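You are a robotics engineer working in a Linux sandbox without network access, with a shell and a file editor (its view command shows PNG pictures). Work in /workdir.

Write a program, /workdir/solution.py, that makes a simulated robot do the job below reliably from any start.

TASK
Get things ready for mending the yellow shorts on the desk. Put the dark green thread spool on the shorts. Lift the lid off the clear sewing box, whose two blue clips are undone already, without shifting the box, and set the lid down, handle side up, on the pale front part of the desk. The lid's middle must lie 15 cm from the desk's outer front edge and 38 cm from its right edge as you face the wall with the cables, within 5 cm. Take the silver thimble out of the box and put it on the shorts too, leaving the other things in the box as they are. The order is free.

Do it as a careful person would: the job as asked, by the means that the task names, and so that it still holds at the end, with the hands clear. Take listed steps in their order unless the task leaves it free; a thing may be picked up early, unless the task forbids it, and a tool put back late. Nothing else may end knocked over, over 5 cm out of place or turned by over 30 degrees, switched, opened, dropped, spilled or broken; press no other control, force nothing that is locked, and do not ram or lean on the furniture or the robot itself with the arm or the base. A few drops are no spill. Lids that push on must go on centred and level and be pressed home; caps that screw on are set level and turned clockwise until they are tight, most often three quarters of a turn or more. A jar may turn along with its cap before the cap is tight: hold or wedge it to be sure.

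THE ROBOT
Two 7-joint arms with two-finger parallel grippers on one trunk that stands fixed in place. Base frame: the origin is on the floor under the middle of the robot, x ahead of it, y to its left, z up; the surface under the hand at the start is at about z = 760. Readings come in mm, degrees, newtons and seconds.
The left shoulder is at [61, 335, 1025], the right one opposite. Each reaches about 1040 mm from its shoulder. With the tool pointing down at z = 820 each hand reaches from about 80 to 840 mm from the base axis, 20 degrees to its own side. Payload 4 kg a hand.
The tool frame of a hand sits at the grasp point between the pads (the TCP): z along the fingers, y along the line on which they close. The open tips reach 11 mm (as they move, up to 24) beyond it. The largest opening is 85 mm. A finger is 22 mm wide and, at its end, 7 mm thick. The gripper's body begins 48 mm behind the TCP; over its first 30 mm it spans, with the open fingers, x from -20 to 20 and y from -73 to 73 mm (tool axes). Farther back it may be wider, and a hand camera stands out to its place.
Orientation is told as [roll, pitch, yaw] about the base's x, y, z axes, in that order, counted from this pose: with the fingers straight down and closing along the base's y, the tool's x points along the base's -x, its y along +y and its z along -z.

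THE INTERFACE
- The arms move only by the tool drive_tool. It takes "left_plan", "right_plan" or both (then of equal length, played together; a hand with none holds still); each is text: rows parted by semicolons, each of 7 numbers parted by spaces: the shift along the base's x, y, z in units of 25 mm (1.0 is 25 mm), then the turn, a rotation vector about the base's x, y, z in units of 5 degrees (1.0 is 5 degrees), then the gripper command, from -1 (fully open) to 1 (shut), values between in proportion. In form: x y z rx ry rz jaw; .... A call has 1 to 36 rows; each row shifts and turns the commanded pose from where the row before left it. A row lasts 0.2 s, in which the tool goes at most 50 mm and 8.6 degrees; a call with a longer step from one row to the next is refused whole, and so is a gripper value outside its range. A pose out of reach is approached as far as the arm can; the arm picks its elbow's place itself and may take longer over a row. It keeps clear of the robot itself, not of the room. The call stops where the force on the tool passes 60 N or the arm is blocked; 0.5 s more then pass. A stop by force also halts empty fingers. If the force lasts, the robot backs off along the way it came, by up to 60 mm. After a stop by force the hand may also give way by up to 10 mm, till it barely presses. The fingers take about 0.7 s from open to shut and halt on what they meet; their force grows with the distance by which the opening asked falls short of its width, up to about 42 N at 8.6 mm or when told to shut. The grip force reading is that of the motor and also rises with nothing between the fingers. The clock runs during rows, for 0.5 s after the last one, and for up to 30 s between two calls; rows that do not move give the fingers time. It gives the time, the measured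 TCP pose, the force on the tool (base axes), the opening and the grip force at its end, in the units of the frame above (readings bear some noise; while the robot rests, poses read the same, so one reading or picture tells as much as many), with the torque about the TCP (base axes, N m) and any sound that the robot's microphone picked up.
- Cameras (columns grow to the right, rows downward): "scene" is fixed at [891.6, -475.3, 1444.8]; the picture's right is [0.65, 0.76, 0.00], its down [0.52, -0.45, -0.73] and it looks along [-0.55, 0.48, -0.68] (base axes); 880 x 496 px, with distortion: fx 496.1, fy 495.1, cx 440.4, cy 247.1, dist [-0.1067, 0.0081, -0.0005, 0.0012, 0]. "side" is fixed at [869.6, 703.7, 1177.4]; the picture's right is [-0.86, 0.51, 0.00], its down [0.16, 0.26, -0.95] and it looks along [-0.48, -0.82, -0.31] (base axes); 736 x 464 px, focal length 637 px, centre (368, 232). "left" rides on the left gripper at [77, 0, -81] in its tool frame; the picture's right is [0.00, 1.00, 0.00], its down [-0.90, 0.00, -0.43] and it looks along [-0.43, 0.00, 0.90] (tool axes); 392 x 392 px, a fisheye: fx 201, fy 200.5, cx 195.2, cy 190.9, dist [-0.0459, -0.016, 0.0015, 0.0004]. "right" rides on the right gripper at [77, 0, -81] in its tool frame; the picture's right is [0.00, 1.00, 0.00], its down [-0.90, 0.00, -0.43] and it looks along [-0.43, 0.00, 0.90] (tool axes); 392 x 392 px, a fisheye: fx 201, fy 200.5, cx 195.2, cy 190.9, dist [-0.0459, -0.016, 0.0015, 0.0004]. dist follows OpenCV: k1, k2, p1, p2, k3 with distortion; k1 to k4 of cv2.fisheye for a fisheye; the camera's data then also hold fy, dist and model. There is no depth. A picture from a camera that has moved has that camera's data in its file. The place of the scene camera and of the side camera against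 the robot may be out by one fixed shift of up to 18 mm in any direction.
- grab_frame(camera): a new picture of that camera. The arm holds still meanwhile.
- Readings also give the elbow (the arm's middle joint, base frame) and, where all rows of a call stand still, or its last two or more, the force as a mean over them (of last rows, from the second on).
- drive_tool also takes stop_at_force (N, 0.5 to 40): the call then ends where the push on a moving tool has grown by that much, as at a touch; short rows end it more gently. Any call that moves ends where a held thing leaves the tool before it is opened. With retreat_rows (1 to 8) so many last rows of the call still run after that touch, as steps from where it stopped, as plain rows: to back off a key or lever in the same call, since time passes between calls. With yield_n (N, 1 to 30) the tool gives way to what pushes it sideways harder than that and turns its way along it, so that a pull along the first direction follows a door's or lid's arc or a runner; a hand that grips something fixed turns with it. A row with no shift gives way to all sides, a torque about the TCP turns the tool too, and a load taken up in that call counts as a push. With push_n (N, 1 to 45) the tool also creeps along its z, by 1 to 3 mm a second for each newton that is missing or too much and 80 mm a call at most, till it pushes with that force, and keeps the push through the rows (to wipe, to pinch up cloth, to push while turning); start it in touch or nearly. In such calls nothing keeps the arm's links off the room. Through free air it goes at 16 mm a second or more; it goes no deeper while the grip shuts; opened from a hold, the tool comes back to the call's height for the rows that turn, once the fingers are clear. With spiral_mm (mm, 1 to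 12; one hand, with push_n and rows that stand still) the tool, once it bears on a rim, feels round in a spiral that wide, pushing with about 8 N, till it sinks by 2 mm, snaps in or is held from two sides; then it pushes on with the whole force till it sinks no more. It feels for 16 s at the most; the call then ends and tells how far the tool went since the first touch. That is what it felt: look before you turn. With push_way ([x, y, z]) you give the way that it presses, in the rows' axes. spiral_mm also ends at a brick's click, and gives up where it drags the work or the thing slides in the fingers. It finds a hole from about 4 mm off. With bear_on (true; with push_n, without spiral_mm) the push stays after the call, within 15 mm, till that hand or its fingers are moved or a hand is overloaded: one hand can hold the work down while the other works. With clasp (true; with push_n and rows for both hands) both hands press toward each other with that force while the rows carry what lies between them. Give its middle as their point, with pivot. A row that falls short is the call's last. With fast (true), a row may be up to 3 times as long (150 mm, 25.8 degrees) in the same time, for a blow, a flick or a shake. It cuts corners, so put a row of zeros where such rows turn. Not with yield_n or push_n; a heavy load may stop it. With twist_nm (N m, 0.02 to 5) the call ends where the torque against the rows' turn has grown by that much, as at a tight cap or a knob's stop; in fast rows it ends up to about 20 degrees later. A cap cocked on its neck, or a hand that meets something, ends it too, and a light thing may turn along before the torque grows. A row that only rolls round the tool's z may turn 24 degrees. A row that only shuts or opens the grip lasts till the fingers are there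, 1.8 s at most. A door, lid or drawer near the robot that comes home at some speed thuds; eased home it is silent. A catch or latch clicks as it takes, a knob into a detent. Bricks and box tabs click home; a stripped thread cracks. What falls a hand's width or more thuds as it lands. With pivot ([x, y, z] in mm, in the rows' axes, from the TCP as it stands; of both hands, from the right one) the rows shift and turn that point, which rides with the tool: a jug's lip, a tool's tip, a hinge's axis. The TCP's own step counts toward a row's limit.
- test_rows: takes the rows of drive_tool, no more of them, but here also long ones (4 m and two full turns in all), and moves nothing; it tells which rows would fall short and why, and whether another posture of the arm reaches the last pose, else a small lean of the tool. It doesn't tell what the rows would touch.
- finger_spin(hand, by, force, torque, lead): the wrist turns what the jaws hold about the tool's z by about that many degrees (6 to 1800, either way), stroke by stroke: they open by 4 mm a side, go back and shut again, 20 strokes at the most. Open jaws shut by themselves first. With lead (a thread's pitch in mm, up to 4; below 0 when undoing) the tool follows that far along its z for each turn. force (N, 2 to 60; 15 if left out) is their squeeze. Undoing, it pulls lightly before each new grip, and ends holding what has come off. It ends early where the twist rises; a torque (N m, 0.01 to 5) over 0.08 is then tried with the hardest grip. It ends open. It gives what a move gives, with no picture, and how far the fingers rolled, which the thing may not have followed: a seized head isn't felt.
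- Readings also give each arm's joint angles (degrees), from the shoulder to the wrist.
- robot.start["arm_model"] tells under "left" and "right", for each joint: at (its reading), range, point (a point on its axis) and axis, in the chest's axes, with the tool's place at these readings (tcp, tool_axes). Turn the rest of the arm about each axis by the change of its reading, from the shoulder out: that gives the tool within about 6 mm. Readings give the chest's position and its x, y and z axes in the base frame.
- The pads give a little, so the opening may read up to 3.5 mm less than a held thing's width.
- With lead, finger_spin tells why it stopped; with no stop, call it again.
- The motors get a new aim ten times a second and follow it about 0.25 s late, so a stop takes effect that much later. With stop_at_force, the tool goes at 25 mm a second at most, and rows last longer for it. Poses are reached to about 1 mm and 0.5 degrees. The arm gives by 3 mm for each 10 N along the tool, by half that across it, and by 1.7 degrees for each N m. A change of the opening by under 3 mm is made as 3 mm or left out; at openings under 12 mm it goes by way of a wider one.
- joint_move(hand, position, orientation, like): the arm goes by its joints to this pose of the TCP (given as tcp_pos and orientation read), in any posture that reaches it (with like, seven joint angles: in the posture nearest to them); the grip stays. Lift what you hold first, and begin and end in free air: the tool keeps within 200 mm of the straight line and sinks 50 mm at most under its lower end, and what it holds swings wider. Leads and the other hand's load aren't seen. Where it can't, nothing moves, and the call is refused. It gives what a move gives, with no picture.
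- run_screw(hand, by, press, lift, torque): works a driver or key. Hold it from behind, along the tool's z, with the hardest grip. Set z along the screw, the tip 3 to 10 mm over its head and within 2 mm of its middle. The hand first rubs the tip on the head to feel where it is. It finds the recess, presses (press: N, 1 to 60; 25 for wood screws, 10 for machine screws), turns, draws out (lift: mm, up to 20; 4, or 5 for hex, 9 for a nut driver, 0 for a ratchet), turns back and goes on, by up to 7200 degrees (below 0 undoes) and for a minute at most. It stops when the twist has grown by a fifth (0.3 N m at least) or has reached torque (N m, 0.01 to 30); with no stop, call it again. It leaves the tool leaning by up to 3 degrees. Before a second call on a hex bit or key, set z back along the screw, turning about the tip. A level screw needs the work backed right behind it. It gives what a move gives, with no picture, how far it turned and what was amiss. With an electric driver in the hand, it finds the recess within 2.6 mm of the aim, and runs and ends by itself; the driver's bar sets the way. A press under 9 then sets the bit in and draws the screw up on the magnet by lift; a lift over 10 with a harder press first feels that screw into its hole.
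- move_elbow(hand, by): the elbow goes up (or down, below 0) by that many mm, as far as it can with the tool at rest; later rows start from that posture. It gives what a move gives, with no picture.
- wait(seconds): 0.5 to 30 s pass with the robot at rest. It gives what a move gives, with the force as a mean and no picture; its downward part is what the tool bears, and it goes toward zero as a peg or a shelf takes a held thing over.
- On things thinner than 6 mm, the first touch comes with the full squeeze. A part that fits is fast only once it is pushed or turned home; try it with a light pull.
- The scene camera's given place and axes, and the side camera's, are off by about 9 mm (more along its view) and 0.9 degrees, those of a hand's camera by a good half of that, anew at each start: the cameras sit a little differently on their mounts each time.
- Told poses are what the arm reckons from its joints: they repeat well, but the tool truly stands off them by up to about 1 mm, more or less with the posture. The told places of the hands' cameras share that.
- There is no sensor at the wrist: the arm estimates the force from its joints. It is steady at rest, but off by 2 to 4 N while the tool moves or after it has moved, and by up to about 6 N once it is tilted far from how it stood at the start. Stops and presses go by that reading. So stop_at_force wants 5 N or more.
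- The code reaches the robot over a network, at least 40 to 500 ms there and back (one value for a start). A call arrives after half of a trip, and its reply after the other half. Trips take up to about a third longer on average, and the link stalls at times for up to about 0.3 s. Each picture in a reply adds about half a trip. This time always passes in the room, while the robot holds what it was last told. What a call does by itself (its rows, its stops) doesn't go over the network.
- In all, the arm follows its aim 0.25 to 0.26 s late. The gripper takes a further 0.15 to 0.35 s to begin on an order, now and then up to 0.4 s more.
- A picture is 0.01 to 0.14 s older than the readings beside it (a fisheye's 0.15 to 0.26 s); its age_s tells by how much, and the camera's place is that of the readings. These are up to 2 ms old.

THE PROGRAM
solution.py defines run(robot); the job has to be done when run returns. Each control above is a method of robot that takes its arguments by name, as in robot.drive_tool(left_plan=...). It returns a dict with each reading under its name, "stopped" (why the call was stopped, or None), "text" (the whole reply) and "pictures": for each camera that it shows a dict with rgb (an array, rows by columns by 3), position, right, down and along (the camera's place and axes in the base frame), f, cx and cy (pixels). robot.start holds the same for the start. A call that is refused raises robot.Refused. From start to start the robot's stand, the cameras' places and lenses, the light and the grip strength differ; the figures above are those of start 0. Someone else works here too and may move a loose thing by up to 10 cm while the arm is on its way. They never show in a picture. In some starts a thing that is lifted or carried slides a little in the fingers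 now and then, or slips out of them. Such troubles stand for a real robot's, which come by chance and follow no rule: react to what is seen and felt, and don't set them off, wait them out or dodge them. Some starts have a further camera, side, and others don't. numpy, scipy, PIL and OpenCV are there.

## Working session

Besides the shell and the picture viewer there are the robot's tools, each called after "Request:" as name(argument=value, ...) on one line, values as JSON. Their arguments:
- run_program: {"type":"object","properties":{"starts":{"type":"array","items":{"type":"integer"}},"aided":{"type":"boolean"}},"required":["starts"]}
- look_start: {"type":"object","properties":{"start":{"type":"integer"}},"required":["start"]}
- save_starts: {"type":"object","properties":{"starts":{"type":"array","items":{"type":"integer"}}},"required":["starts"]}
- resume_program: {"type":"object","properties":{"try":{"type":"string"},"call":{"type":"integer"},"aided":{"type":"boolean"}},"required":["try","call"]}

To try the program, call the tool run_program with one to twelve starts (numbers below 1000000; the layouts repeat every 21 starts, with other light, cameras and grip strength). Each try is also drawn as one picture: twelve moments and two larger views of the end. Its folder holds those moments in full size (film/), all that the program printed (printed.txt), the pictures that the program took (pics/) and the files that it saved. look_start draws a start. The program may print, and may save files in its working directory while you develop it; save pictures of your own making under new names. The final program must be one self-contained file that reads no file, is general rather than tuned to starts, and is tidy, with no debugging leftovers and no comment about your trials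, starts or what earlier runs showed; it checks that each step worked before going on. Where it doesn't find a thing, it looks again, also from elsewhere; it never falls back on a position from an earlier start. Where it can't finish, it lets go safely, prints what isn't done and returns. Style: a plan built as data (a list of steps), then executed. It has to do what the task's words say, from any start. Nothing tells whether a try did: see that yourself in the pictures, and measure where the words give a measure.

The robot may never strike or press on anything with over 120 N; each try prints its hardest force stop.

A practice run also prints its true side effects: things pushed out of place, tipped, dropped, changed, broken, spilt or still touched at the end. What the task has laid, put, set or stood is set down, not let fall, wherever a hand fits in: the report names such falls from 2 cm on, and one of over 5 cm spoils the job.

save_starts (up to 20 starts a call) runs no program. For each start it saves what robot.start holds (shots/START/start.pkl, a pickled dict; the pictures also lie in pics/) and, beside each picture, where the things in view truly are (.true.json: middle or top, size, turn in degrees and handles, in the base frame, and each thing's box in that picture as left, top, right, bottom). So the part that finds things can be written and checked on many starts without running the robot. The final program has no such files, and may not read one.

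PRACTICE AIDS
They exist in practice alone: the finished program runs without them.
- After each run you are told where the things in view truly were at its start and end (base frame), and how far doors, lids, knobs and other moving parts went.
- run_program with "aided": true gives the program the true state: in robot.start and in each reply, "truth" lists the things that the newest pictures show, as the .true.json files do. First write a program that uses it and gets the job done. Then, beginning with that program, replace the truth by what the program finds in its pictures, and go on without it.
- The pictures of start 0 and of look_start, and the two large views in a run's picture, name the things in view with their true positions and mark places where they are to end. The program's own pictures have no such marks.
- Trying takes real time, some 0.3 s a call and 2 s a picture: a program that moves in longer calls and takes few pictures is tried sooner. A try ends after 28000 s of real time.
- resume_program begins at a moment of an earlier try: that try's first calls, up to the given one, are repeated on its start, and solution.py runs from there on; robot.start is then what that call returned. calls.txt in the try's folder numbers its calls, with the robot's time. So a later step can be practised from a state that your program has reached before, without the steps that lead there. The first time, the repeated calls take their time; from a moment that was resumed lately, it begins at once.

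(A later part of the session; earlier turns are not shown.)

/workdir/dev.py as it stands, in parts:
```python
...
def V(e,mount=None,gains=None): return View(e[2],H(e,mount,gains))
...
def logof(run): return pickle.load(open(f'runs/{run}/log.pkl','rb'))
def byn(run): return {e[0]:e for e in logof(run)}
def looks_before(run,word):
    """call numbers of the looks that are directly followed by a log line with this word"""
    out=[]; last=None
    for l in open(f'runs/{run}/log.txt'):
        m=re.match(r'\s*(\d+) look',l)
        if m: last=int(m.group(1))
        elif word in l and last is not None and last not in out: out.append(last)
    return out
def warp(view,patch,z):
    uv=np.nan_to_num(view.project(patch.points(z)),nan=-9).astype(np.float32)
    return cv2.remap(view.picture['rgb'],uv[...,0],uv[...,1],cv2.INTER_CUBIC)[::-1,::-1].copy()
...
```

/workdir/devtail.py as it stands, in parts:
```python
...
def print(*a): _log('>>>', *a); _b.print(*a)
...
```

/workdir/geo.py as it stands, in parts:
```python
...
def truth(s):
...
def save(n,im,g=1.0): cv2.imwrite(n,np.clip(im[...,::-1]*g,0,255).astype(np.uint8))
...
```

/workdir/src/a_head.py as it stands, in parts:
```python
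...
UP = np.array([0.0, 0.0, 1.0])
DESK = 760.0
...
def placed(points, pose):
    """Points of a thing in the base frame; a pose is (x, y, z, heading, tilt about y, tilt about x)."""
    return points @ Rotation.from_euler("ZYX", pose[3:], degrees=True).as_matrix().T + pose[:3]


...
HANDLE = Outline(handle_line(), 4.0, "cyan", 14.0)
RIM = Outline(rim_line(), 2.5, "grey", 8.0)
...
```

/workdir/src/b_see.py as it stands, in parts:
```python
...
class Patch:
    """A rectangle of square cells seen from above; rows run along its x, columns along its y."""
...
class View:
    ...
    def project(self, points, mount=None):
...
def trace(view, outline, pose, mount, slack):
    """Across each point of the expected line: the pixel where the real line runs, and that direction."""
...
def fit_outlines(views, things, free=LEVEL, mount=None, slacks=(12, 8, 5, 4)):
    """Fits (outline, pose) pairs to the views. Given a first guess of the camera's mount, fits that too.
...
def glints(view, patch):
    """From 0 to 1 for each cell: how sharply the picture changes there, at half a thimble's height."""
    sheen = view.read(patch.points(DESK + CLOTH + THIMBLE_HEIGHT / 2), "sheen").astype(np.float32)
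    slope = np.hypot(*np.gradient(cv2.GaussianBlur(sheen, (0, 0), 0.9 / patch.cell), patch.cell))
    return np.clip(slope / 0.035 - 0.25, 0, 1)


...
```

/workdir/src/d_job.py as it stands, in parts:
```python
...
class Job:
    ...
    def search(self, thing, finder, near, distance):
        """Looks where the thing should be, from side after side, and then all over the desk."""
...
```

View /workdir/runs/013_start29/film.png

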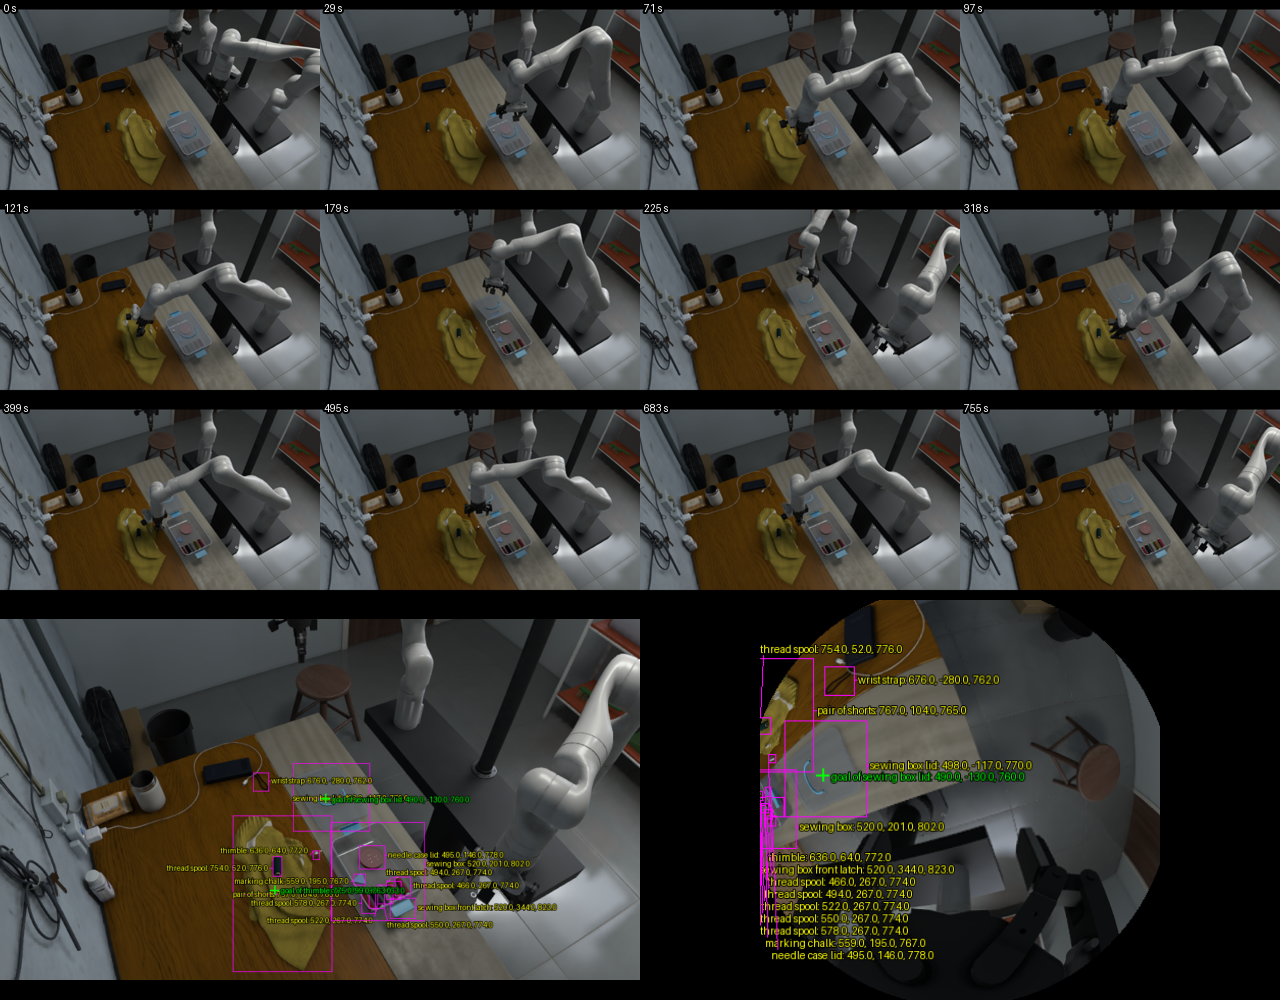

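```bash
cd /workdir && cat > t_shape.py <<'EOF'
from dev import *
import warnings; warnings.simplefilter('ignore')
GOOD=[r for r in sorted(r.split('/')[1] for r in glob.glob('runs/*/log.txt')) if r>='011']
def calib_sets():
    for run in GOOD:
        s=int(run.split('start')[1]); box=np.array(truth(s%21)['sewing box']['centre'],float)
        L=logof(run)
        for cam in ('left','right'):
            es=[e for e in L if e[1]==cam and not e[7].any()][-4:]
            yield run,cam,box,es
if __name__=='__main__':
    N=len(HANDLE.line); A=[[] for _ in range(N)]; B=[[] for _ in range(N)]
    t=np.gradient(HANDLE.line,axis=0); nrm=np.c_[t[:,1],-t[:,0],0*t[:,0]]; nrm/=np.linalg.norm(nrm,axis=1,keepdims=True)
    out=[]
    for run,cam,box,es in calib_sets():
        views=[V(e,gains=np.ones(3)) for e in es]
        lid=np.r_[box[:2],853,0,0,0]; rim=np.r_[box[:2],843,0,0,0]
        f0=fit_outlines(views,[(HANDLE,lid),(RIM,rim)],mount=np.zeros(6),slacks=(22,12,8,5,4))
        f=fit_outlines(views,[(RIM,f0.poses[1])],mount=f0.mount,slacks=(5,4))
        out.append(np.r_[f.poses[0][[0,1,3]]-(box[0],box[1],0),f.mount-f0.mount])
        pose=np.r_[f.poses[0][:2],853,f.poses[0][3],0,0]
        for v in views:
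            px,ac,good=trace(v,HANDLE,pose,f.mount,5)
            P=placed(HANDLE.line,pose); p0=v.project(P,f.mount)
            d=((px-p0)*ac).sum(1); jr=((v.project(P+nrm,f.mount)-p0)*ac).sum(1); jz=((v.project(P+UP,f.mount)-p0)*ac).sum(1)
            for k in np.flatnonzero(good): A[k].append([jr[k],jz[k]]); B[k].append(d[k])
    np.set_printoptions(precision=2)
    print(np.mean(out,0),np.std(out,0))
    for k in range(0,N,3):
        x=np.linalg.lstsq(np.array(A[k]),np.array(B[k]),rcond=None)[0]; print(k,HANDLE.line[k,:2],x,len(B[k]))
EOF
python3 t_shape.py
```

```text
[-0.85 -0.32 -0.2  -1.01  2.23  0.42  0.44  0.18  0.07] [0.55 0.53 0.11 0.6  0.74 0.15 0.15 0.08 0.14]
0 [44.97  3.37] [-1.87  0.78] 144
3 [44.23 12.23] [-0.92  0.43] 144
6 [41.77 21.1 ] [-0.49  0.37] 144
9 [36.9  29.24] [-0.37  0.35] 144
12 [29.55 35.64] [-1.18  0.59] 144
15 [20.57 39.66] [-1.48  0.76] 144
18 [11.02 41.54] [-0.82  0.84] 144
21 [ 1.56 42.  ] [-0.12  0.89] 144
24 [-7.84 41.81] [-0.46  0.78] 142
27 [-17.4  40.5] [-0.88  0.71] 137
30 [-26.68  37.25] [-0.84  0.78] 120
33 [-34.7   31.62] [-0.45  0.47] 110
36 [-40.44  23.95] [ 0.26 -0.34] 108
39 [-43.64  15.21] [ 0.03 -0.58] 108
42 [-44.86   6.3 ] [-0.97 -0.57] 108
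```

```bash
cd /workdir && cat > t_th.py <<'EOF'
from dev import *
import warnings; warnings.simplefilter('ignore')
def thimble_sets(run):
    """(views' call numbers, reported match, centre, true centre, true tilt) for each find_thimble"""
    looks=[]; out=[]; T=None; tilt=0
    for l in open(f'runs/{run}/log.txt'):
        m=re.search(r'thimble (\[[^\]]*\]) y-?\d+ t(\d+)',l)
        if m: T=np.array(eval(m[1]),float); tilt=int(m[2])
        m=re.match(r'\s*(\d+) look',l)
        if m: looks.append(int(m[1]))
        m=re.search(r'find_thimble -> \(([\d.-]+), \(\[([^\]]*)\]',l)
        if m: out.append((looks[-3:],float(m[1]),np.array(eval(m[2])),T,tilt))
    return out
if __name__=='__main__':
    rows=[]
    for run,k in (('013_start26',6),('013_start29',1),('013_start30',6),('013_start31',6)):
        P=byn(run); S=thimble_sets(run); ns,m,c,T,tilt=S[k]; print(run,ns,m,c,T,tilt)
        p=Patch(T,(70,70),0.6)
        ims=[np.clip(warp(V(P[n]),p,DESK+11)*1.5,0,255).astype(np.uint8) for n in ns]
        e=np.sort([glints(V(P[n]),p) for n in ns],axis=0)
        ims.append(np.repeat((np.nan_to_num(e[0])*255).astype(np.uint8)[::-1,::-1,None],3,2))
        rows.append(np.hstack(ims))
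    save('v/m.png',np.vstack(rows))
EOF
python3 t_th.py
```

```text
013_start26 [170, 172, 174] 0.586828480503258 [461.4  95.2] [459.  94. 771.] 0
013_start29 [163, 165, 167] 0.5755891309663298 [642.6  69.8] [641.  65. 772.] 4
013_start30 [188, 190, 192] 0.5174501455887998 [695.2 115. ] [614. 204. 768.] 94
013_start31 [163, 165, 167] 0.5212483204672358 [568.5 281.1] [565. 283. 768.] 94
```

View /workdir/v/m.png

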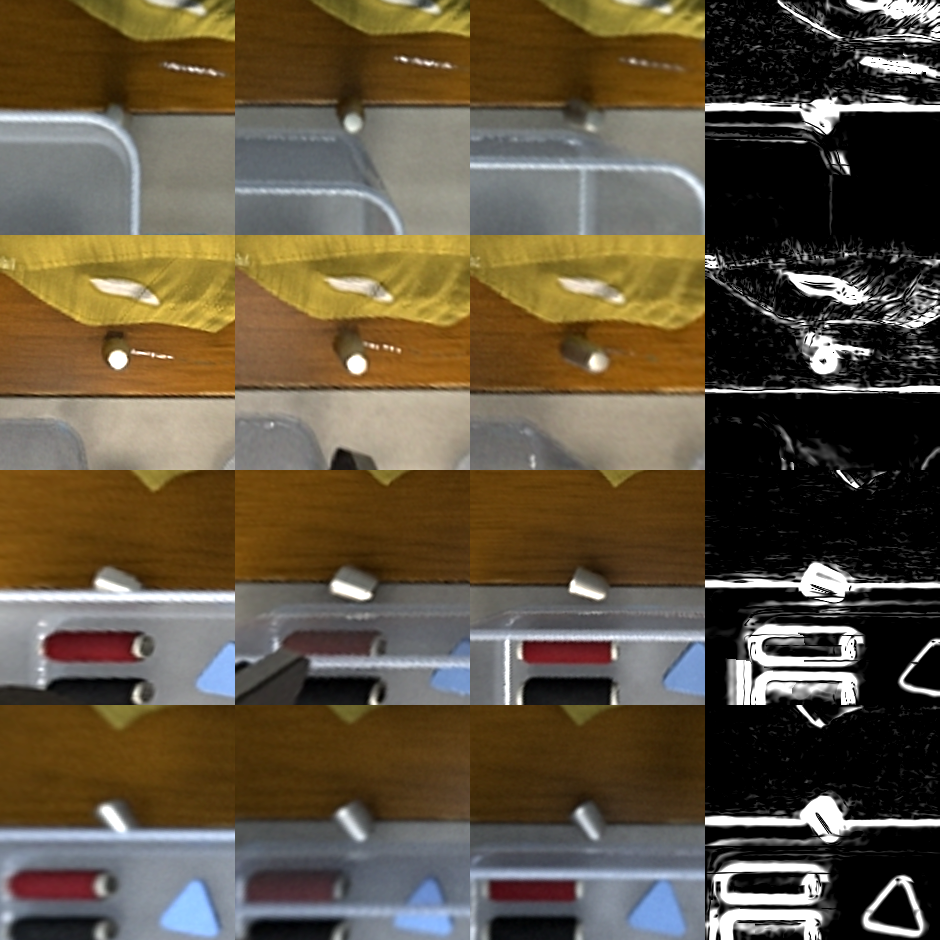

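```bash
cd /workdir; ls; cat build.sh; wc -l src/*; cat src/a_head.py src/b_see.py
```

```text
an1.py
an2.py
body.py
build.sh
dev.py
devtail.py
e1.py
ed.py
faults.py
faulttail.py
fit1.py
fit2.py
geo.py
lg.py
lib0.py
lib1.py
mounts.pkl
pics
runs
shots
slides.py
solution.py
src
src_v0
start0
t1.py
t10.py
t11.py
t2.py
t3.py
t4.py
t5.py
t6.py
t7.py
t8.py
t9.py
t_bias.py
t_col.py
t_col2.py
t_desk.py
t_desk2.py
t_shape.py
t_th.py
tab.py
v
#!/bin/bash
# build.sh [extra files to append]
cd /workdir; cat src/*.py "$@" > solution.py; python3 -c "import ast;ast.parse(open('solution.py').read())"; wc -l solution.py
  144 src/a_head.py
  339 src/b_see.py
  204 src/c_hand.py
  418 src/d_job.py
 1105 total
"""Gets things ready for mending: the spool and the thimble go onto the shorts, the lid onto the desk.

Lengths are in mm and angles in degrees, in the robot's base frame. A hand's attitude is given as
(yaw, lean, roll); at a yaw of 180 its camera is on the side away from the robot, and a lean tips the
fingers toward the camera's side. PLAN, at the end of the file, lists the steps.
"""
import functools
import itertools
from collections import namedtuple

import cv2
import numpy as np
from scipy.ndimage import map_coordinates
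from scipy.optimize import least_squares
from scipy.spatial.transform import Rotation

UP = np.array([0.0, 0.0, 1.0])
DESK = 760.0

# Where the lid's middle is to lie.
LID_FROM_FRONT, LID_FROM_RIGHT, LID_TOLERANCE = 150.0, 380.0, 50.0

# Sizes of the things.
SPOOL_RADIUS = 12.5
THIMBLE_RADIUS, THIMBLE_HEIGHT = 9.5, 22.0
BOX_FLOOR, BOX_HEIGHT = 4.0, 85.0
BOX_INSIDE = np.array([76.0, 111.0])     # half sizes at the floor; the walls flare by 4 mm
BOX_OUTSIDE = np.array([88.0, 158.0])    # half sizes with the lid and the open clips
RIM_HEIGHT = 83.0                        # of the rim's centre line
LID_HALF = np.array([87.0, 122.0])
LID_SEAT, LID_FACE = 77.0, 12.3          # its lower edge when on the box; its top face over that edge
HANDLE_OVER_FACE, HANDLE_REACH = 3.7, 41.5
CLOTH, LOFT = 3.0, 2.5                   # thickness of the shorts under a load, and what they add without one

# The hands.
FULL_OPENING = 85.0
WRIST_TO_TCP = 310.0
CAMERA_ON_TOOL = np.array([77.0, 0.0, -81.0])
CLEAR_SIGHT = np.array([-0.3, 0.0, 0.954])      # from the camera, past the fingers
TRAVEL_HEIGHT = DESK + 145.0
TOOL_DOWN = np.diag([-1.0, 1.0, -1.0])


class Trouble(Exception):
    """A step did not work out; it may be tried again."""


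def turned(heading):
    return Rotation.from_euler("z", heading, degrees=True).as_matrix()


def attitude(yaw, lean=0.0, roll=0.0):
    """The tool's axes as columns."""
    return Rotation.from_euler("xyz", [roll, lean, yaw], degrees=True).as_matrix() @ TOOL_DOWN


def wrapped(angle, period=360.0):
    return (angle + period / 2) % period - period / 2


def at_height(point, z):
    return np.array([point[0], point[1], z], float)


def apart(a, b):
    """Distance seen from above."""
    return float(np.hypot(a[0] - b[0], a[1] - b[1]))


def placed(points, pose):
    """Points of a thing in the base frame; a pose is (x, y, z, heading, tilt about y, tilt about x)."""
    return points @ Rotation.from_euler("ZYX", pose[3:], degrees=True).as_matrix().T + pose[:3]


# ---------------------------------------------------------------------------------------- shapes

def handle_line():
    """Centre line of the lid's handle, from the middle of its hinge; it bulges toward +y."""
    angle = np.linspace(0.08, np.pi - 0.08, 44)
    cos, sin = np.cos(angle), np.sin(angle)
    scale = (np.abs(cos) ** 2.55 + sin ** 2.55) ** (-1 / 2.55)
    return np.stack([45 * scale * cos, 42 * scale * sin, 0 * angle], axis=1)


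def rim_line(half=(82.4, 116.8), radius=22.0):
    """Centre line of the box's rim, a rounded rectangle."""
    corners = []
    for k, signs in enumerate([(1, 1), (-1, 1), (-1, -1), (1, -1)]):
        angle = np.linspace(0, np.pi / 2, 5) + k * np.pi / 2
        corners.append(np.multiply(signs, np.subtract(half, radius))
                       + radius * np.stack([np.cos(angle), np.sin(angle)], axis=1))
    line = np.vstack([part for k in range(4) for part in
                      (corners[k], np.linspace(corners[k][-1], corners[(k + 1) % 4][0], 20)[1:-1])])
    return np.c_[line, np.zeros(len(line))]


Outline = namedtuple("Outline", "line radius feature contrast")
HANDLE = Outline(handle_line(), 4.0, "cyan", 14.0)
RIM = Outline(rim_line(), 2.5, "grey", 8.0)


def tip_reach(opening):
    """How far the finger tips stand beyond the TCP; the fingers swing on 57 mm links."""
    return 24.3 - 57.15 + np.sqrt(57.15 ** 2 - (opening / 2 - 5) ** 2)


@functools.cache
def hand_parts(opening):
    """Points on the hand in tool axes, part by part: two fingers, two linkages, the palm, the rest."""
    tip, inner, knuckle = tip_reach(opening), opening / 2, 63 + 0.12 * opening
    finger = [(11, inner, tip), (11, inner + 7, tip), (11, inner + 7, tip - 6), (11, inner + 13, tip - 7),
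              (11, inner + 13, tip - 22), (14, inner + 13, tip - 38), (11, inner, tip - 38)]
    linkage = [*np.linspace((14, inner + 31, tip - 43), (14, knuckle, -70), 9), (14, knuckle, -82),
               (20, inner, tip - 38), (20, 8, -85)]
    parts = [np.array([(x * across, y * side, z) for x, y, z in part for across in (-1, 0, 1)])
             for part in (finger, linkage) for side in (-1, 1)]
    palm = [(x, y * side, z) for x in (-20, 20) for side in (-1, 1) for y, z in ((20, -48), (42, -85))]
    housings = [(x, y, z) for y in (-17, 0, 17)
                for x, z in ((-53, -82), (-53, -102), (-53, -122), (-31, -82), (66, -95), (89, -83), (99, -105))]
    wrist = [(40 * np.cos(a), 40 * np.sin(a), z) for a in np.arange(12) * np.pi / 6 for z in (-100, -150)]
    return parts + [np.array(palm, float), np.array(housings + wrist, float)]


def seen_from_box(points, box):
    return (points - at_height(box, DESK)) @ turned(box[3])


def is_in_box(point, box):
    return box is not None and (np.abs(seen_from_box(point, box)[:2]) < BOX_INSIDE + 4).all()


def gap_to_box(points, box, inside):
    """Least distance of the points from the walls of the box, which they are to be inside or outside of."""
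    local = seen_from_box(points, box)
    if inside:
        flare = 4 * np.clip(local[:, 2:] / BOX_HEIGHT, 0, 1)
        past = np.abs(local[:, :2]) - (BOX_INSIDE + flare - 18)
        gap = 18 - np.linalg.norm(np.maximum(past, 0), axis=1) - np.minimum(past.max(1), 0)
    else:
        gap = (np.abs(local[:, :2]) - BOX_OUTSIDE).max(1)
    over = local[:, 2] - BOX_HEIGHT
    return np.where(over > 0, np.hypot(np.maximum(gap, 0), over), gap).min()


# ---------------------------------------------------------------------------------------- seeing

class Patch:
    """A rectangle of square cells seen from above; rows run along its x, columns along its y."""

    def __init__(self, centre, half, cell, heading=0.0):
        self.centre, self.cell, self.axes = np.asarray(centre[:2], float), cell, turned(heading)[:2, :2]
        self.x, self.y = (np.arange(-round(h / cell), round(h / cell) + 1) * cell for h in half)
        self.xy = np.stack(np.meshgrid(self.x, self.y, indexing="ij"), axis=-1) @ self.axes.T + self.centre

    def points(self, z):
        return np.dstack([self.xy, np.full(self.xy.shape[:2], z)])

    def disc(self, radius):
        size = 2 * round(radius / self.cell) + 1
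        return cv2.getStructuringElement(cv2.MORPH_ELLIPSE, (size, size))

    def depth_inside(self, mask):
        return cv2.distanceTransform(mask.astype(np.uint8), cv2.DIST_L2, 5) * self.cell

    def sample(self, values, points, beyond):
        cells = ((np.atleast_2d(points)[:, :2] - self.centre) @ self.axes - (self.x[0], self.y[0])) / self.cell
        return map_coordinates(values, cells.T, order=1, cval=beyond)

    def peak(self, score):
        index = np.unravel_index(np.argmax(score), score.shape)
        return self.xy[index], float(score[index])


class View:
    """A picture that can be read at points in the room. What the own hand hides reads as NaN."""

    def __init__(self, picture, hand=None):
        self.picture = picture
        self.mount = hand.mount if hand else np.zeros(6)
        rgb = cv2.GaussianBlur(picture["rgb"].astype(np.float32), (0, 0), 0.7)
        if hand:
            rgb *= hand.gains
            rgb[self._hidden_by(hand)] = np.nan
        red, green, blue = np.moveaxis(rgb + 6, -1, 0)
        self.features = {"green": np.log(green / red), "blue": np.log(blue / green), "sheen": np.log(blue + 19),
                         "grey": (red + green + blue) / 3, "cyan": (green + blue) / 2 - red}

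    def _hidden_by(self, hand):
        rows, columns = self.picture["rgb"].shape[:2]
        hidden = np.ones((rows, columns), np.uint8)
        middle = (round(self.picture["cx"]), round(self.picture["cy"]))
        cv2.circle(hidden, middle, round(1.03 * self.picture["f"]), 0, -1)
        for part in hand_parts(hand.width)[:-1]:
            pixels = self.project(part @ hand.pose.axes.T + hand.pose.position)
            cv2.fillConvexPoly(hidden, cv2.convexHull(np.round(pixels).astype(np.int32)), 1)
        margin = 11 if self.mount.any() else 27
        return cv2.dilate(hidden, cv2.getStructuringElement(cv2.MORPH_ELLIPSE, (margin, margin))) > 0

    def frame(self, mount=None):
        """The camera's place and axes (as rows), corrected for how it sits on its mount."""
        mount = self.mount if mount is None else mount
        axes = np.array([self.picture[name] for name in ("right", "down", "along")], float)
        return (self.picture["position"] + mount[:3] @ axes,
                Rotation.from_rotvec(mount[3:], degrees=True).as_matrix().T @ axes)

    def project(self, points, mount=None):
        place, axes = self.frame(mount)
        x, y, z = np.moveaxis((points - place) @ axes.T, -1, 0)
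        lens, k = self.picture, self.picture.get("dist", np.zeros(5))
        if lens.get("model") == "fisheye":
            radius = np.hypot(x, y) + 1e-9
            angle = np.minimum(np.arctan2(radius, z), np.pi / 2)
            scale = angle * np.polyval([*k[3::-1], 1], angle ** 2) / radius
            u, v = x * scale, y * scale
        else:
            depth = np.where(z > 0.7 * np.hypot(x, y), z, np.nan)
            x, y = x / depth, y / depth
            r2 = x * x + y * y
            scale = np.polyval([k[4], k[1], k[0], 1], r2)
            u = x * scale + 2 * k[2] * x * y + k[3] * (r2 + 2 * x * x)
            v = y * scale + 2 * k[3] * x * y + k[2] * (r2 + 2 * y * y)
        return np.stack([lens["cx"] + lens["f"] * u, lens["cy"] + lens.get("fy", lens["f"]) * v], axis=-1)

    def read_pixels(self, feature, pixels):
        pixels = np.nan_to_num(pixels, nan=-9.0)
        return map_coordinates(self.features[feature], [pixels[..., 1], pixels[..., 0]], order=1, cval=np.nan)

    def read(self, points, *features):
        pixels = self.project(points)
        values = [self.read_pixels(feature, pixels) for feature in features]
        return values if len(values) > 1 else values[0]


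def mean_seen(values, axis, least=1):
    """Mean of what is not NaN; NaN where fewer than `least` values were seen."""
    count = np.isfinite(values).sum(axis)
    return np.where(count >= least, np.nansum(values, axis) / np.maximum(count, 1), np.nan)


def is_wood(green, blue):
    return (green < -0.2) & (blue < -0.55)


def is_yellow(green, blue):
    return (green > -0.225) & (green < 0.12) & (blue < -0.45)


def white_balance(views, box):
    """Factors for red, green and blue that give the pale desk beside the box its usual look."""
    patch = Patch(box, (90, 280), 5, box[3])
    beside = patch.points(DESK)[:, np.abs(patch.y) > 180].reshape(-1, 3)
    colours = np.hstack([view.read(beside, "green", "blue", "grey") for view in views])
    pale = colours[:, colours[1] > -0.45]
    if pale.shape[1] < 200:
        raise Trouble("too little of the pale desk is in view")
    green, blue, grey = np.median(pale, axis=1)
    return np.exp([green + 0.01, 0, -0.06 - blue]) * 95 / grey


Desk = namedtuple("Desk", "corner heading")     # the front right corner; the heading points at the wall


def find_seam(view):
    """A point on the line where the pale part of the desk meets the brown part, and the desk's heading."""
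    patch = Patch((550, -150), (450, 700), 3)
    green, blue = view.read(patch.points(DESK), "green", "blue")
    points = patch.xy[1:-1][is_wood(green, blue)[2:] & (blue > -0.3)[:-2]]
    best = np.zeros(len(points), bool)
    for heading in np.arange(-25, 25.1, 0.5):
        offsets = points @ turned(heading)[:2, 0]
        counts, edges = np.histogram(offsets, np.arange(-400, 1400, 4))
        on_line = np.abs(offsets - edges[np.argmax(counts)] - 2) < 5
        best = on_line if on_line.sum() > best.sum() else best
    if best.sum() < 80:
        return None
    slope = np.polyfit(points[best, 1], points[best, 0], 1)[0]
    return points[best].mean(0), -np.degrees(np.arctan(slope))


def find_desk(view):
    """The right edge is where the brown wood ends, the front edge where the pale part's tint ends."""
    seam = find_seam(view)
    if seam is None:
        return None
    origin, heading = seam
    patch = Patch(origin, (450, 900), 3, heading)
    green, blue = view.read(patch.points(DESK), "green", "blue")
    wood = np.where(np.isnan(green), np.nan, is_wood(green, blue))
    share = mean_seen(wood[(patch.x > 12) & (patch.x < 300)], 0, least=25)
    windows = np.lib.stride_tricks.sliding_window_view(share, 28)
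    drop = np.nan_to_num(mean_seen(windows[:, 22:], 1, 6) - mean_seen(windows[:, :22], 1, 8))
    if drop.max() < 0.65:
        return None
    right = patch.y[np.argmax(drop) + 22] - patch.cell / 2

    rows = [row[np.isfinite(row)] for row in (green + blue)[:, (patch.y > right + 40) & (patch.y < right + 560)]]
    tint = np.array([np.median(row) if len(row) > 50 else np.nan for row in rows])
    change, x = np.abs(tint[6:] - tint[:-6]), patch.x[3:-3]
    for i in np.flatnonzero(x < -60)[:6:-1]:
        if change[i] > 0.04:
            front = x[i - 6 + np.nanargmax(change[i - 6:i + 1])]
            return Desk(origin + turned(heading)[:2, :2] @ (front, right), heading)
    return None


Shorts = namedtuple("Shorts", "middle patch bare covered shade")


def find_shorts(view):
    """The largest yellow area: how far each cell is inside its bare cloth, and inside its outline."""
    patch = Patch(view.frame()[0], (450, 550), 2)
    green, blue, grey = view.read(patch.points(DESK + CLOTH), "green", "blue", "grey")
    yellow = cv2.medianBlur(is_yellow(green, blue).astype(np.uint8), 5)
    yellow = cv2.morphologyEx(yellow, cv2.MORPH_CLOSE, patch.disc(5))
    outlines = cv2.findContours(yellow, cv2.RETR_EXTERNAL, cv2.CHAIN_APPROX_NONE)[0]
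    outline = max(outlines, key=cv2.contourArea, default=None)
    if outline is None or cv2.contourArea(outline) * patch.cell ** 2 < 20000:
        return None
    covered = cv2.drawContours(np.zeros_like(yellow), [outline], -1, 1, -1)
    shade = np.nan_to_num(np.log(grey), nan=np.nanmean(np.log(grey))).astype(np.float32)
    return Shorts(at_height(patch.xy[covered > 0].mean(0), DESK + CLOTH), patch,
                  patch.depth_inside(covered & yellow), patch.depth_inside(covered), shade)


def lies_on(shorts, point, margin):
    return shorts.patch.sample(shorts.covered, point, 0)[0] > margin


def free_spot(shorts, radius, near, avoid):
    """A place on the shorts with bare, unfolded cloth all round it, well away from the point to avoid."""
    patch = shorts.patch
    creases = np.hypot(*np.gradient(cv2.GaussianBlur(shorts.shade, (0, 0), 2.5 / patch.cell), patch.cell))
    disc = patch.disc(radius).astype(np.float32)
    folded = np.sqrt(cv2.filter2D(creases ** 2, -1, disc / disc.sum()).clip(0))
    score = np.minimum(shorts.bare, radius + 20) - 2500 * folded - 0.2 * np.linalg.norm(patch.xy - near[:2], axis=-1)
    if avoid is not None:
        score -= 2 * np.maximum(0, 85 - np.linalg.norm(patch.xy - avoid[:2], axis=-1))
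    spot, best = patch.peak(np.where(shorts.bare > radius, score, -np.inf))
    if not np.isfinite(best):
        raise Trouble("there is no free place on the shorts")
    return at_height(spot, DESK + CLOTH + LOFT)


Spool = namedtuple("Spool", "centre heading")   # its axis is the y axis turned by the heading


def find_spool(view, near, reach):
    """The dark green patch that has the size of the lying spool."""
    patch = Patch(near, (reach, reach), 1.0 if reach < 200 else 2.0)
    green, blue, grey = view.read(patch.points(DESK + SPOOL_RADIUS), "green", "blue", "grey")
    thread = (green > 0.16) & (green - blue > 0.22) & (blue > -0.4) & (grey < 75)
    thread = cv2.medianBlur(thread.astype(np.uint8), 5)
    thread = cv2.morphologyEx(thread, cv2.MORPH_CLOSE, patch.disc(4))
    count, labels, stats, _ = cv2.connectedComponentsWithStats(thread)
    found = []
    for label in range(1, count):
        if not 450 < stats[label, cv2.CC_STAT_AREA] * patch.cell ** 2 < 3200:
            continue
        inside = labels == label
        variances, axes = np.linalg.eigh(np.cov(patch.xy[inside].T))
        width, length = np.sqrt(12 * variances)
        tint = np.median(green[inside]) - 2 * max(np.median(blue[inside]), 0)
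        if 38 < length < 78 and 12 < width < 0.85 * length and tint > 0.2:
            heading = wrapped(np.degrees(np.arctan2(-axes[0, 1], axes[1, 1])), 180)
            centre = at_height(patch.xy[inside].mean(0), DESK + SPOOL_RADIUS)
            found.append((tint, Spool(centre, heading)))
    return max(found, key=lambda item: item[0])[1] if found else None


def find_handle(view, near, reach, heights):
    """Rough pose of the thin blue bow, taken to lie level at one of the heights."""
    patch = Patch(near, (reach, reach), 2.5)
    best, pose = 0.55, None
    for z in heights:
        green = np.nan_to_num(view.read(patch.points(z), "green"), nan=1.0).clip(0.08, 1).astype(np.float32)
        ridge = cv2.morphologyEx(green, cv2.MORPH_TOPHAT, patch.disc(9))
        ridge = cv2.GaussianBlur(np.minimum(ridge, 0.2) / 0.2, (0, 0), 0.8)
        for heading in np.arange(-180, 180, 6.0):
            cells = np.round(HANDLE.line @ turned(heading).T / patch.cell).astype(int) + 22
            template = np.zeros((45, 45), np.float32)
            np.add.at(template, (cells[:, 0], cells[:, 1]), 1 / len(cells))
            centre, match = patch.peak(cv2.filter2D(ridge, -1, template, borderType=cv2.BORDER_CONSTANT))
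            if match > best:
                best, pose = match, np.array([*centre, z, heading, 0, 0])
    return pose


def trace(view, outline, pose, mount, slack):
    """Across each point of the expected line: the pixel where the real line runs, and that direction."""
    pixels = view.project(placed(outline.line, pose), mount)
    across = np.gradient(pixels, axis=0)[:, ::-1] * (-1, 1)
    across /= np.linalg.norm(across, axis=1, keepdims=True) + 1e-9
    span = slack + view.picture["f"] * outline.radius / np.linalg.norm(pose[:3] - view.frame()[0])
    steps = np.arange(-round(2 * span), round(2 * span) + 1) / 2
    profile = view.read_pixels(outline.feature, pixels[:, None] + steps[:, None] * across[:, None])
    seen = np.isfinite(profile).all(1)
    profile = np.nan_to_num(profile)
    ground, crest = np.maximum(profile[:, :3].mean(1), profile[:, -3:].mean(1)), profile.max(1)
    weight = np.maximum(profile - (ground + crest)[:, None] / 2, 0) + 1e-9
    offset = weight @ steps / weight.sum(1)
    return pixels + offset[:, None] * across, across, seen & (crest - ground > outline.contrast)


Fit = namedtuple("Fit", "poses mount matched")
SHIFTED, LEVEL, ANY_WAY = (np.isin(range(6), free) for free in ((0, 1), (0, 1, 3), range(6)))


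def fit_outlines(views, things, free=LEVEL, mount=None, slacks=(12, 8, 5, 4)):
    """Fits (outline, pose) pairs to the views. Given a first guess of the camera's mount, fits that too.

    `matched` is, for each thing and view, the share of its line that was found where the fit puts it.
    """
    outlines, poses = [thing[0] for thing in things], np.array([thing[1] for thing in things], float)
    free = np.tile(free, (len(things), 1))
    count = free.sum()
    pairs = list(itertools.product(range(len(things)), views))

    def unpack(values):
        guess = poses.copy()
        guess[free] = values[:count]
        return guess, None if mount is None else values[count:]

    def misses(values):
        guess, seat = unpack(values)
        return [((view.project(placed(outlines[k].line, guess[k]), seat) - pixels) * across).sum(1)[good]
                for (k, view), (pixels, across, good) in zip(pairs, traces)]

    def residuals(values):
        priors = [(values[:count] - poses[free]) / 30]
        if mount is not None:
            priors.append(values[count:] / (8, 8, 8, 1, 1, 1))
        return np.concatenate(misses(values) + priors)

    values = np.r_[poses[free], [] if mount is None else mount]
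    for slack in slacks:
        guess, seat = unpack(values)
        traces = [trace(view, outlines[k], guess[k], seat, slack) for k, view in pairs]
        values = least_squares(residuals, values, loss="cauchy", f_scale=slack / 5).x
    matched = [(np.abs(miss) < 1.8).sum() / len(outlines[k].line) for (k, _), miss in zip(pairs, misses(values))]
    return Fit(*unpack(values), np.reshape(matched, (len(things), len(views))))


def glints(view, patch):
    """From 0 to 1 for each cell: how sharply the picture changes there, at half a thimble's height."""
    sheen = view.read(patch.points(DESK + CLOTH + THIMBLE_HEIGHT / 2), "sheen").astype(np.float32)
    slope = np.hypot(*np.gradient(cv2.GaussianBlur(sheen, (0, 0), 0.9 / patch.cell), patch.cell))
    return np.clip(slope / 0.035 - 0.25, 0, 1)


def find_thimble(views, patch, allowed=True):
    """How well the best small island of sharp edges matches, and its place.

    Glare moves from view to view, so only edges that the views share are counted.
    """
    edges = np.sort([glints(view, patch) for view in views], axis=0)
    shared = np.nan_to_num(mean_seen(edges[:-1], 0, least=len(views) - 1))
    offsets = np.arange(-20, 20.1, patch.cell)
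    radius = np.hypot(*np.meshgrid(offsets, offsets))
    disc, ring = (mask / mask.sum() for mask in (radius < THIMBLE_RADIUS, (radius > 14) & (radius < 20)))
    score = cv2.filter2D(shared, -1, disc) - 2 * cv2.filter2D(np.nan_to_num(edges[0]), -1, ring)
    centre, match = patch.peak(np.where(allowed, score, -1))
    for _ in range(4):
        weight = shared * (np.linalg.norm(patch.xy - centre, axis=-1) < 14) + 1e-12
        centre = np.average(patch.xy.reshape(-1, 2), axis=0, weights=weight.ravel())
    return match, centre


Clutter = namedtuple("Clutter", "patch gap")


def find_clutter(views, thimble):
    """How far each place round the thimble is from anything that has not the colour of the ground."""
    patch = Patch(thimble, (70, 70), 1.0)
    radius = np.linalg.norm(patch.xy - thimble[:2], axis=-1)
    votes = []
    for view in views:
        colour = np.dstack(view.read(patch.points(thimble[2] + 10), "green", "blue", "sheen"))
        change = colour - np.nanmedian(colour[(radius > 14) & (radius < 22)], axis=0)
        votes.append((np.abs(change[..., :2]) > (0.16, 0.3)).any(-1) | (change[..., 2] < -0.45))
    things = cv2.medianBlur(((np.mean(votes, 0) > 0.8) & (radius > 14)).astype(np.uint8), 5)
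    return Clutter(patch, patch.depth_inside(1 - things))
```

```bash
cd /workdir; cat src/c_hand.py
```

```text
# ---------------------------------------------------------------------------------------- moving

class Pose(namedtuple("Pose", "position angles")):
    """The TCP's position and the hand's (yaw, lean, roll)."""

    @property
    def axes(self):
        return attitude(*self.angles)

    def raised(self, by):
        return Pose(self.position + by * UP, self.angles)

    def at_least(self, z):
        return self.raised(max(0.0, z - self.position[2]))

    def toward(self, other, share):
        change = wrapped(np.subtract(other.angles, self.angles))
        return Pose(self.position + share * (other.position - self.position), self.angles + share * change)


# The opening on the way in, the thing's width, the opening asked to hold it, and the widths that mean it is held.
Grip = namedtuple("Grip", "thing wide width squeeze held")
SPOOL_BY_ENDS = Grip("spool", 85.0, 58.0, 45.0, (52.0, 64.0))
SPOOL_BY_SIDES = Grip("spool", 50.0, 25.0, 13.0, (18.0, 29.0))
LID_BY_HANDLE = Grip("lid", 22.0, 8.0, 0.0, (4.0, 12.0))
THIMBLE_NARROWLY = Grip("thimble", 31.0, 18.0, 8.0, (11.5, 25.0))
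THIMBLE_WIDELY = THIMBLE_NARROWLY._replace(wide=42.0)


class Hand:
    """One arm with its gripper and its camera."""

    def __init__(self, robot, side):
        self.robot, self.side, self.sign = robot, side, 1 if side == "left" else -1
        self.shoulder = np.array([61.0, 335.0 * self.sign, 1025.0])
        self.mount, self.gains = np.zeros(6), np.ones(3)
        self.opening = FULL_OPENING
        self.partner = self.grip = self.taken_at = None
        self._note(robot.start)

    def _note(self, reply):
        self.pose = Pose(np.array(reply[self.side + "_tcp_pos"]), np.array(reply[self.side + "_orientation"][::-1]))
        self.width = reply[self.side + "_width"]
        self.parked = False

    def _call(self, control, **arguments):
        try:
            return getattr(self.robot, control)(**arguments)
        except self.robot.Refused as refusal:
            raise Trouble(f"the {self.side} arm refused: {refusal}") from refusal

    def look(self):
        return View(self._call("grab_frame", camera=self.side)["pictures"][self.side], self)

    # What the arm can do.

    def easy_yaw(self, point):
        """The yaw at which the last joint is in the middle of its range."""
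        return 180 + np.degrees(np.arctan2(point[1] - self.shoulder[1], point[0] - self.shoulder[0]))

    def twist(self, pose):
        return wrapped(pose.angles[0] - self.easy_yaw(pose.position))

    def strain(self, pose):
        """How awkward the pose, and coming down to it, is for the arm; infinite if it is out of reach."""
        wrist = pose.position - WRIST_TO_TCP * pose.axes[:, 2] - self.shoulder
        rise = max(0.0, TRAVEL_HEIGHT - pose.position[2])
        far = max(np.linalg.norm(wrist), np.linalg.norm(wrist + rise * UP))
        near, twist = np.hypot(wrist[0], wrist[1]), abs(self.twist(pose))
        if far > 728 or near < 250 or wrist[0] < 120 or twist > 115:
            return np.inf
        return twist / 12 + max(0, far - 660) / 5 + max(0, 340 - near) / 8

    # Plain moves.

    def _rows(self, poses, step):
        """Rows for straight moves that start and end gently and never turn the wrist through its stop."""
        rows, last = [], self.pose
        for pose in poses:
            start, shift = last, pose.position - last.position
            turn = wrapped(np.subtract(pose.angles, start.angles))
            turn[0] = (self.easy_yaw(pose.position) + self.twist(pose)
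                       - self.easy_yaw(start.position) - self.twist(start))
            count = int(max(1, np.ceil(np.linalg.norm(shift) / step), np.ceil(np.abs(turn).sum() / 8)))
            paces = np.ones(count) if count < 3 else np.r_[0.35, 0.75, np.ones(count - 2), 0.75, 0.35]
            for share in np.cumsum(paces) / paces.sum():
                now = Pose(start.position + share * shift, start.angles + share * turn)
                spin = Rotation.from_matrix(now.axes @ last.axes.T).as_rotvec(degrees=True)
                rows.append([*(now.position - last.position) / 25, *spin / 5])
                last = now
        return rows + [[0] * 6]

    def _drive(self, rows, **options):
        jaw = 1 - 2 * self.opening / FULL_OPENING
        for first in range(0, len(rows), 36):
            plan = "; ".join(" ".join(f"{value:.4f}" for value in (*row, jaw)) for row in rows[first:first + 36])
            reply = self._call("drive_tool", **{self.side + "_plan": plan}, **options)
            self._note(reply)
            if reply["stopped"]:
                return True
        return False

    def _is_at(self, pose):
        return (np.linalg.norm(self.pose.position - pose.position) < 5
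                and Rotation.from_matrix(self.pose.axes @ pose.axes.T).magnitude() < np.radians(3))

    def move(self, *poses, step=40.0, force=None):
        """Goes through the poses, `step` mm a row. Given a force, tells whether a touch ended the move."""
        stopped = self._drive(self._rows(poses, step), **({"stop_at_force": force} if force else {}))
        if self.grip and self.width < self.grip.held[0]:
            thing, self.grip = self.grip.thing, None
            raise Trouble(f"the {thing} has slipped out of the fingers")
        if not (stopped and force) and not self._is_at(poses[-1]):
            raise Trouble(f"the {self.side} hand did not get where it was sent")
        return stopped

    def feel_down(self, pose, step=4.0):
        """Creeps down to the pose. The force reading wanders, so an early touch has to repeat itself."""
        force, before = 6.0, np.inf
        while self.move(pose, step=step, force=force):
            z = self.pose.position[2]
            if z < pose.position[2] + 5 or z > before - 2.5:
                return True
            force, before = 9.0, z
        return False

    def set_opening(self, opening):
        self.opening = min(opening, FULL_OPENING)
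        self._drive([[0] * 6])

    def rise(self, z=TRAVEL_HEIGHT):
        if self.pose.position[2] < z - 5:
            self.move(self.pose.at_least(z), step=25)

    def swing(self, pose):
        """Goes by its joints, high above the desk, into the plain posture with the elbow up."""
        outward = self.sign * (self.easy_yaw(pose.position) - 180)
        yaw, lean, roll = map(float, wrapped(np.array(pose.angles, float)))
        like = [-outward, 20, 0, 90, 0, 70, -self.sign * self.twist(pose)]
        self._note(self._call("joint_move", hand=self.side, position=pose.position.tolist(),
                              orientation=[roll, lean, yaw], like=list(map(float, like))))
        if not self._is_at(pose):
            raise Trouble(f"the {self.side} arm did not swing to where it was sent")

    def park(self):
        if not self.parked:
            position = np.array([430.0, 470.0 * self.sign, 1080.0])
            pose = Pose(position, (self.easy_yaw(position), 0, 0))
            if self.pose.position[2] < TRAVEL_HEIGHT + 55:
                self.travel(pose, alone=False)
            try:
                self.swing(pose)
            except Trouble:
                self.move(pose)
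            self.parked = True

    def travel(self, pose, opening=FULL_OPENING, alone=True):
        """Takes the empty hand up, over everything on the desk and down to the pose."""
        if alone:
            self.partner.park()
        self.rise()
        self.opening = opening
        above = pose.at_least(TRAVEL_HEIGHT)
        try:
            self.move(above)
        except Trouble:
            self.swing(pose.at_least(TRAVEL_HEIGHT + 55))
        if not self._is_at(pose):
            self.move(pose, step=25)

    # Handling things.

    def take(self, grip):
        self.set_opening(grip.squeeze)
        if not grip.held[0] < self.width < grip.held[1]:
            self.set_opening(grip.wide)
            raise Trouble(f"the fingers did not get hold of the {grip.thing}")
        self.grip, self.taken_at = grip, self.pose

    def set_down(self, pose, level, margin=15.0):
        """Carries the load with the TCP at that level, feels the last `margin` mm down and lets go."""
        self.move(self.pose.at_least(level), step=12)
        self.move(pose.at_least(level), step=20)
        self.move(pose.raised(margin), step=15)
        self.release(pose)

    def release(self, pose):
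        if self.feel_down(pose, step=3):
            self.move(self.pose.raised(0.8))
        self.grip = None
        self.set_opening(self.width + 13)
        self.move(self.pose.raised(35), step=10)

    def let_go(self):
        """Puts back what the hand still holds, or else lowers it where it is; then takes the hand up."""
        try:
            if self.grip:
                self.set_down(self.taken_at, TRAVEL_HEIGHT + 20, margin=45)
        except Trouble:
            if self.grip:
                self.release(Pose(at_height(self.pose.position, DESK + 25), self.pose.angles))
        self.rise()
```

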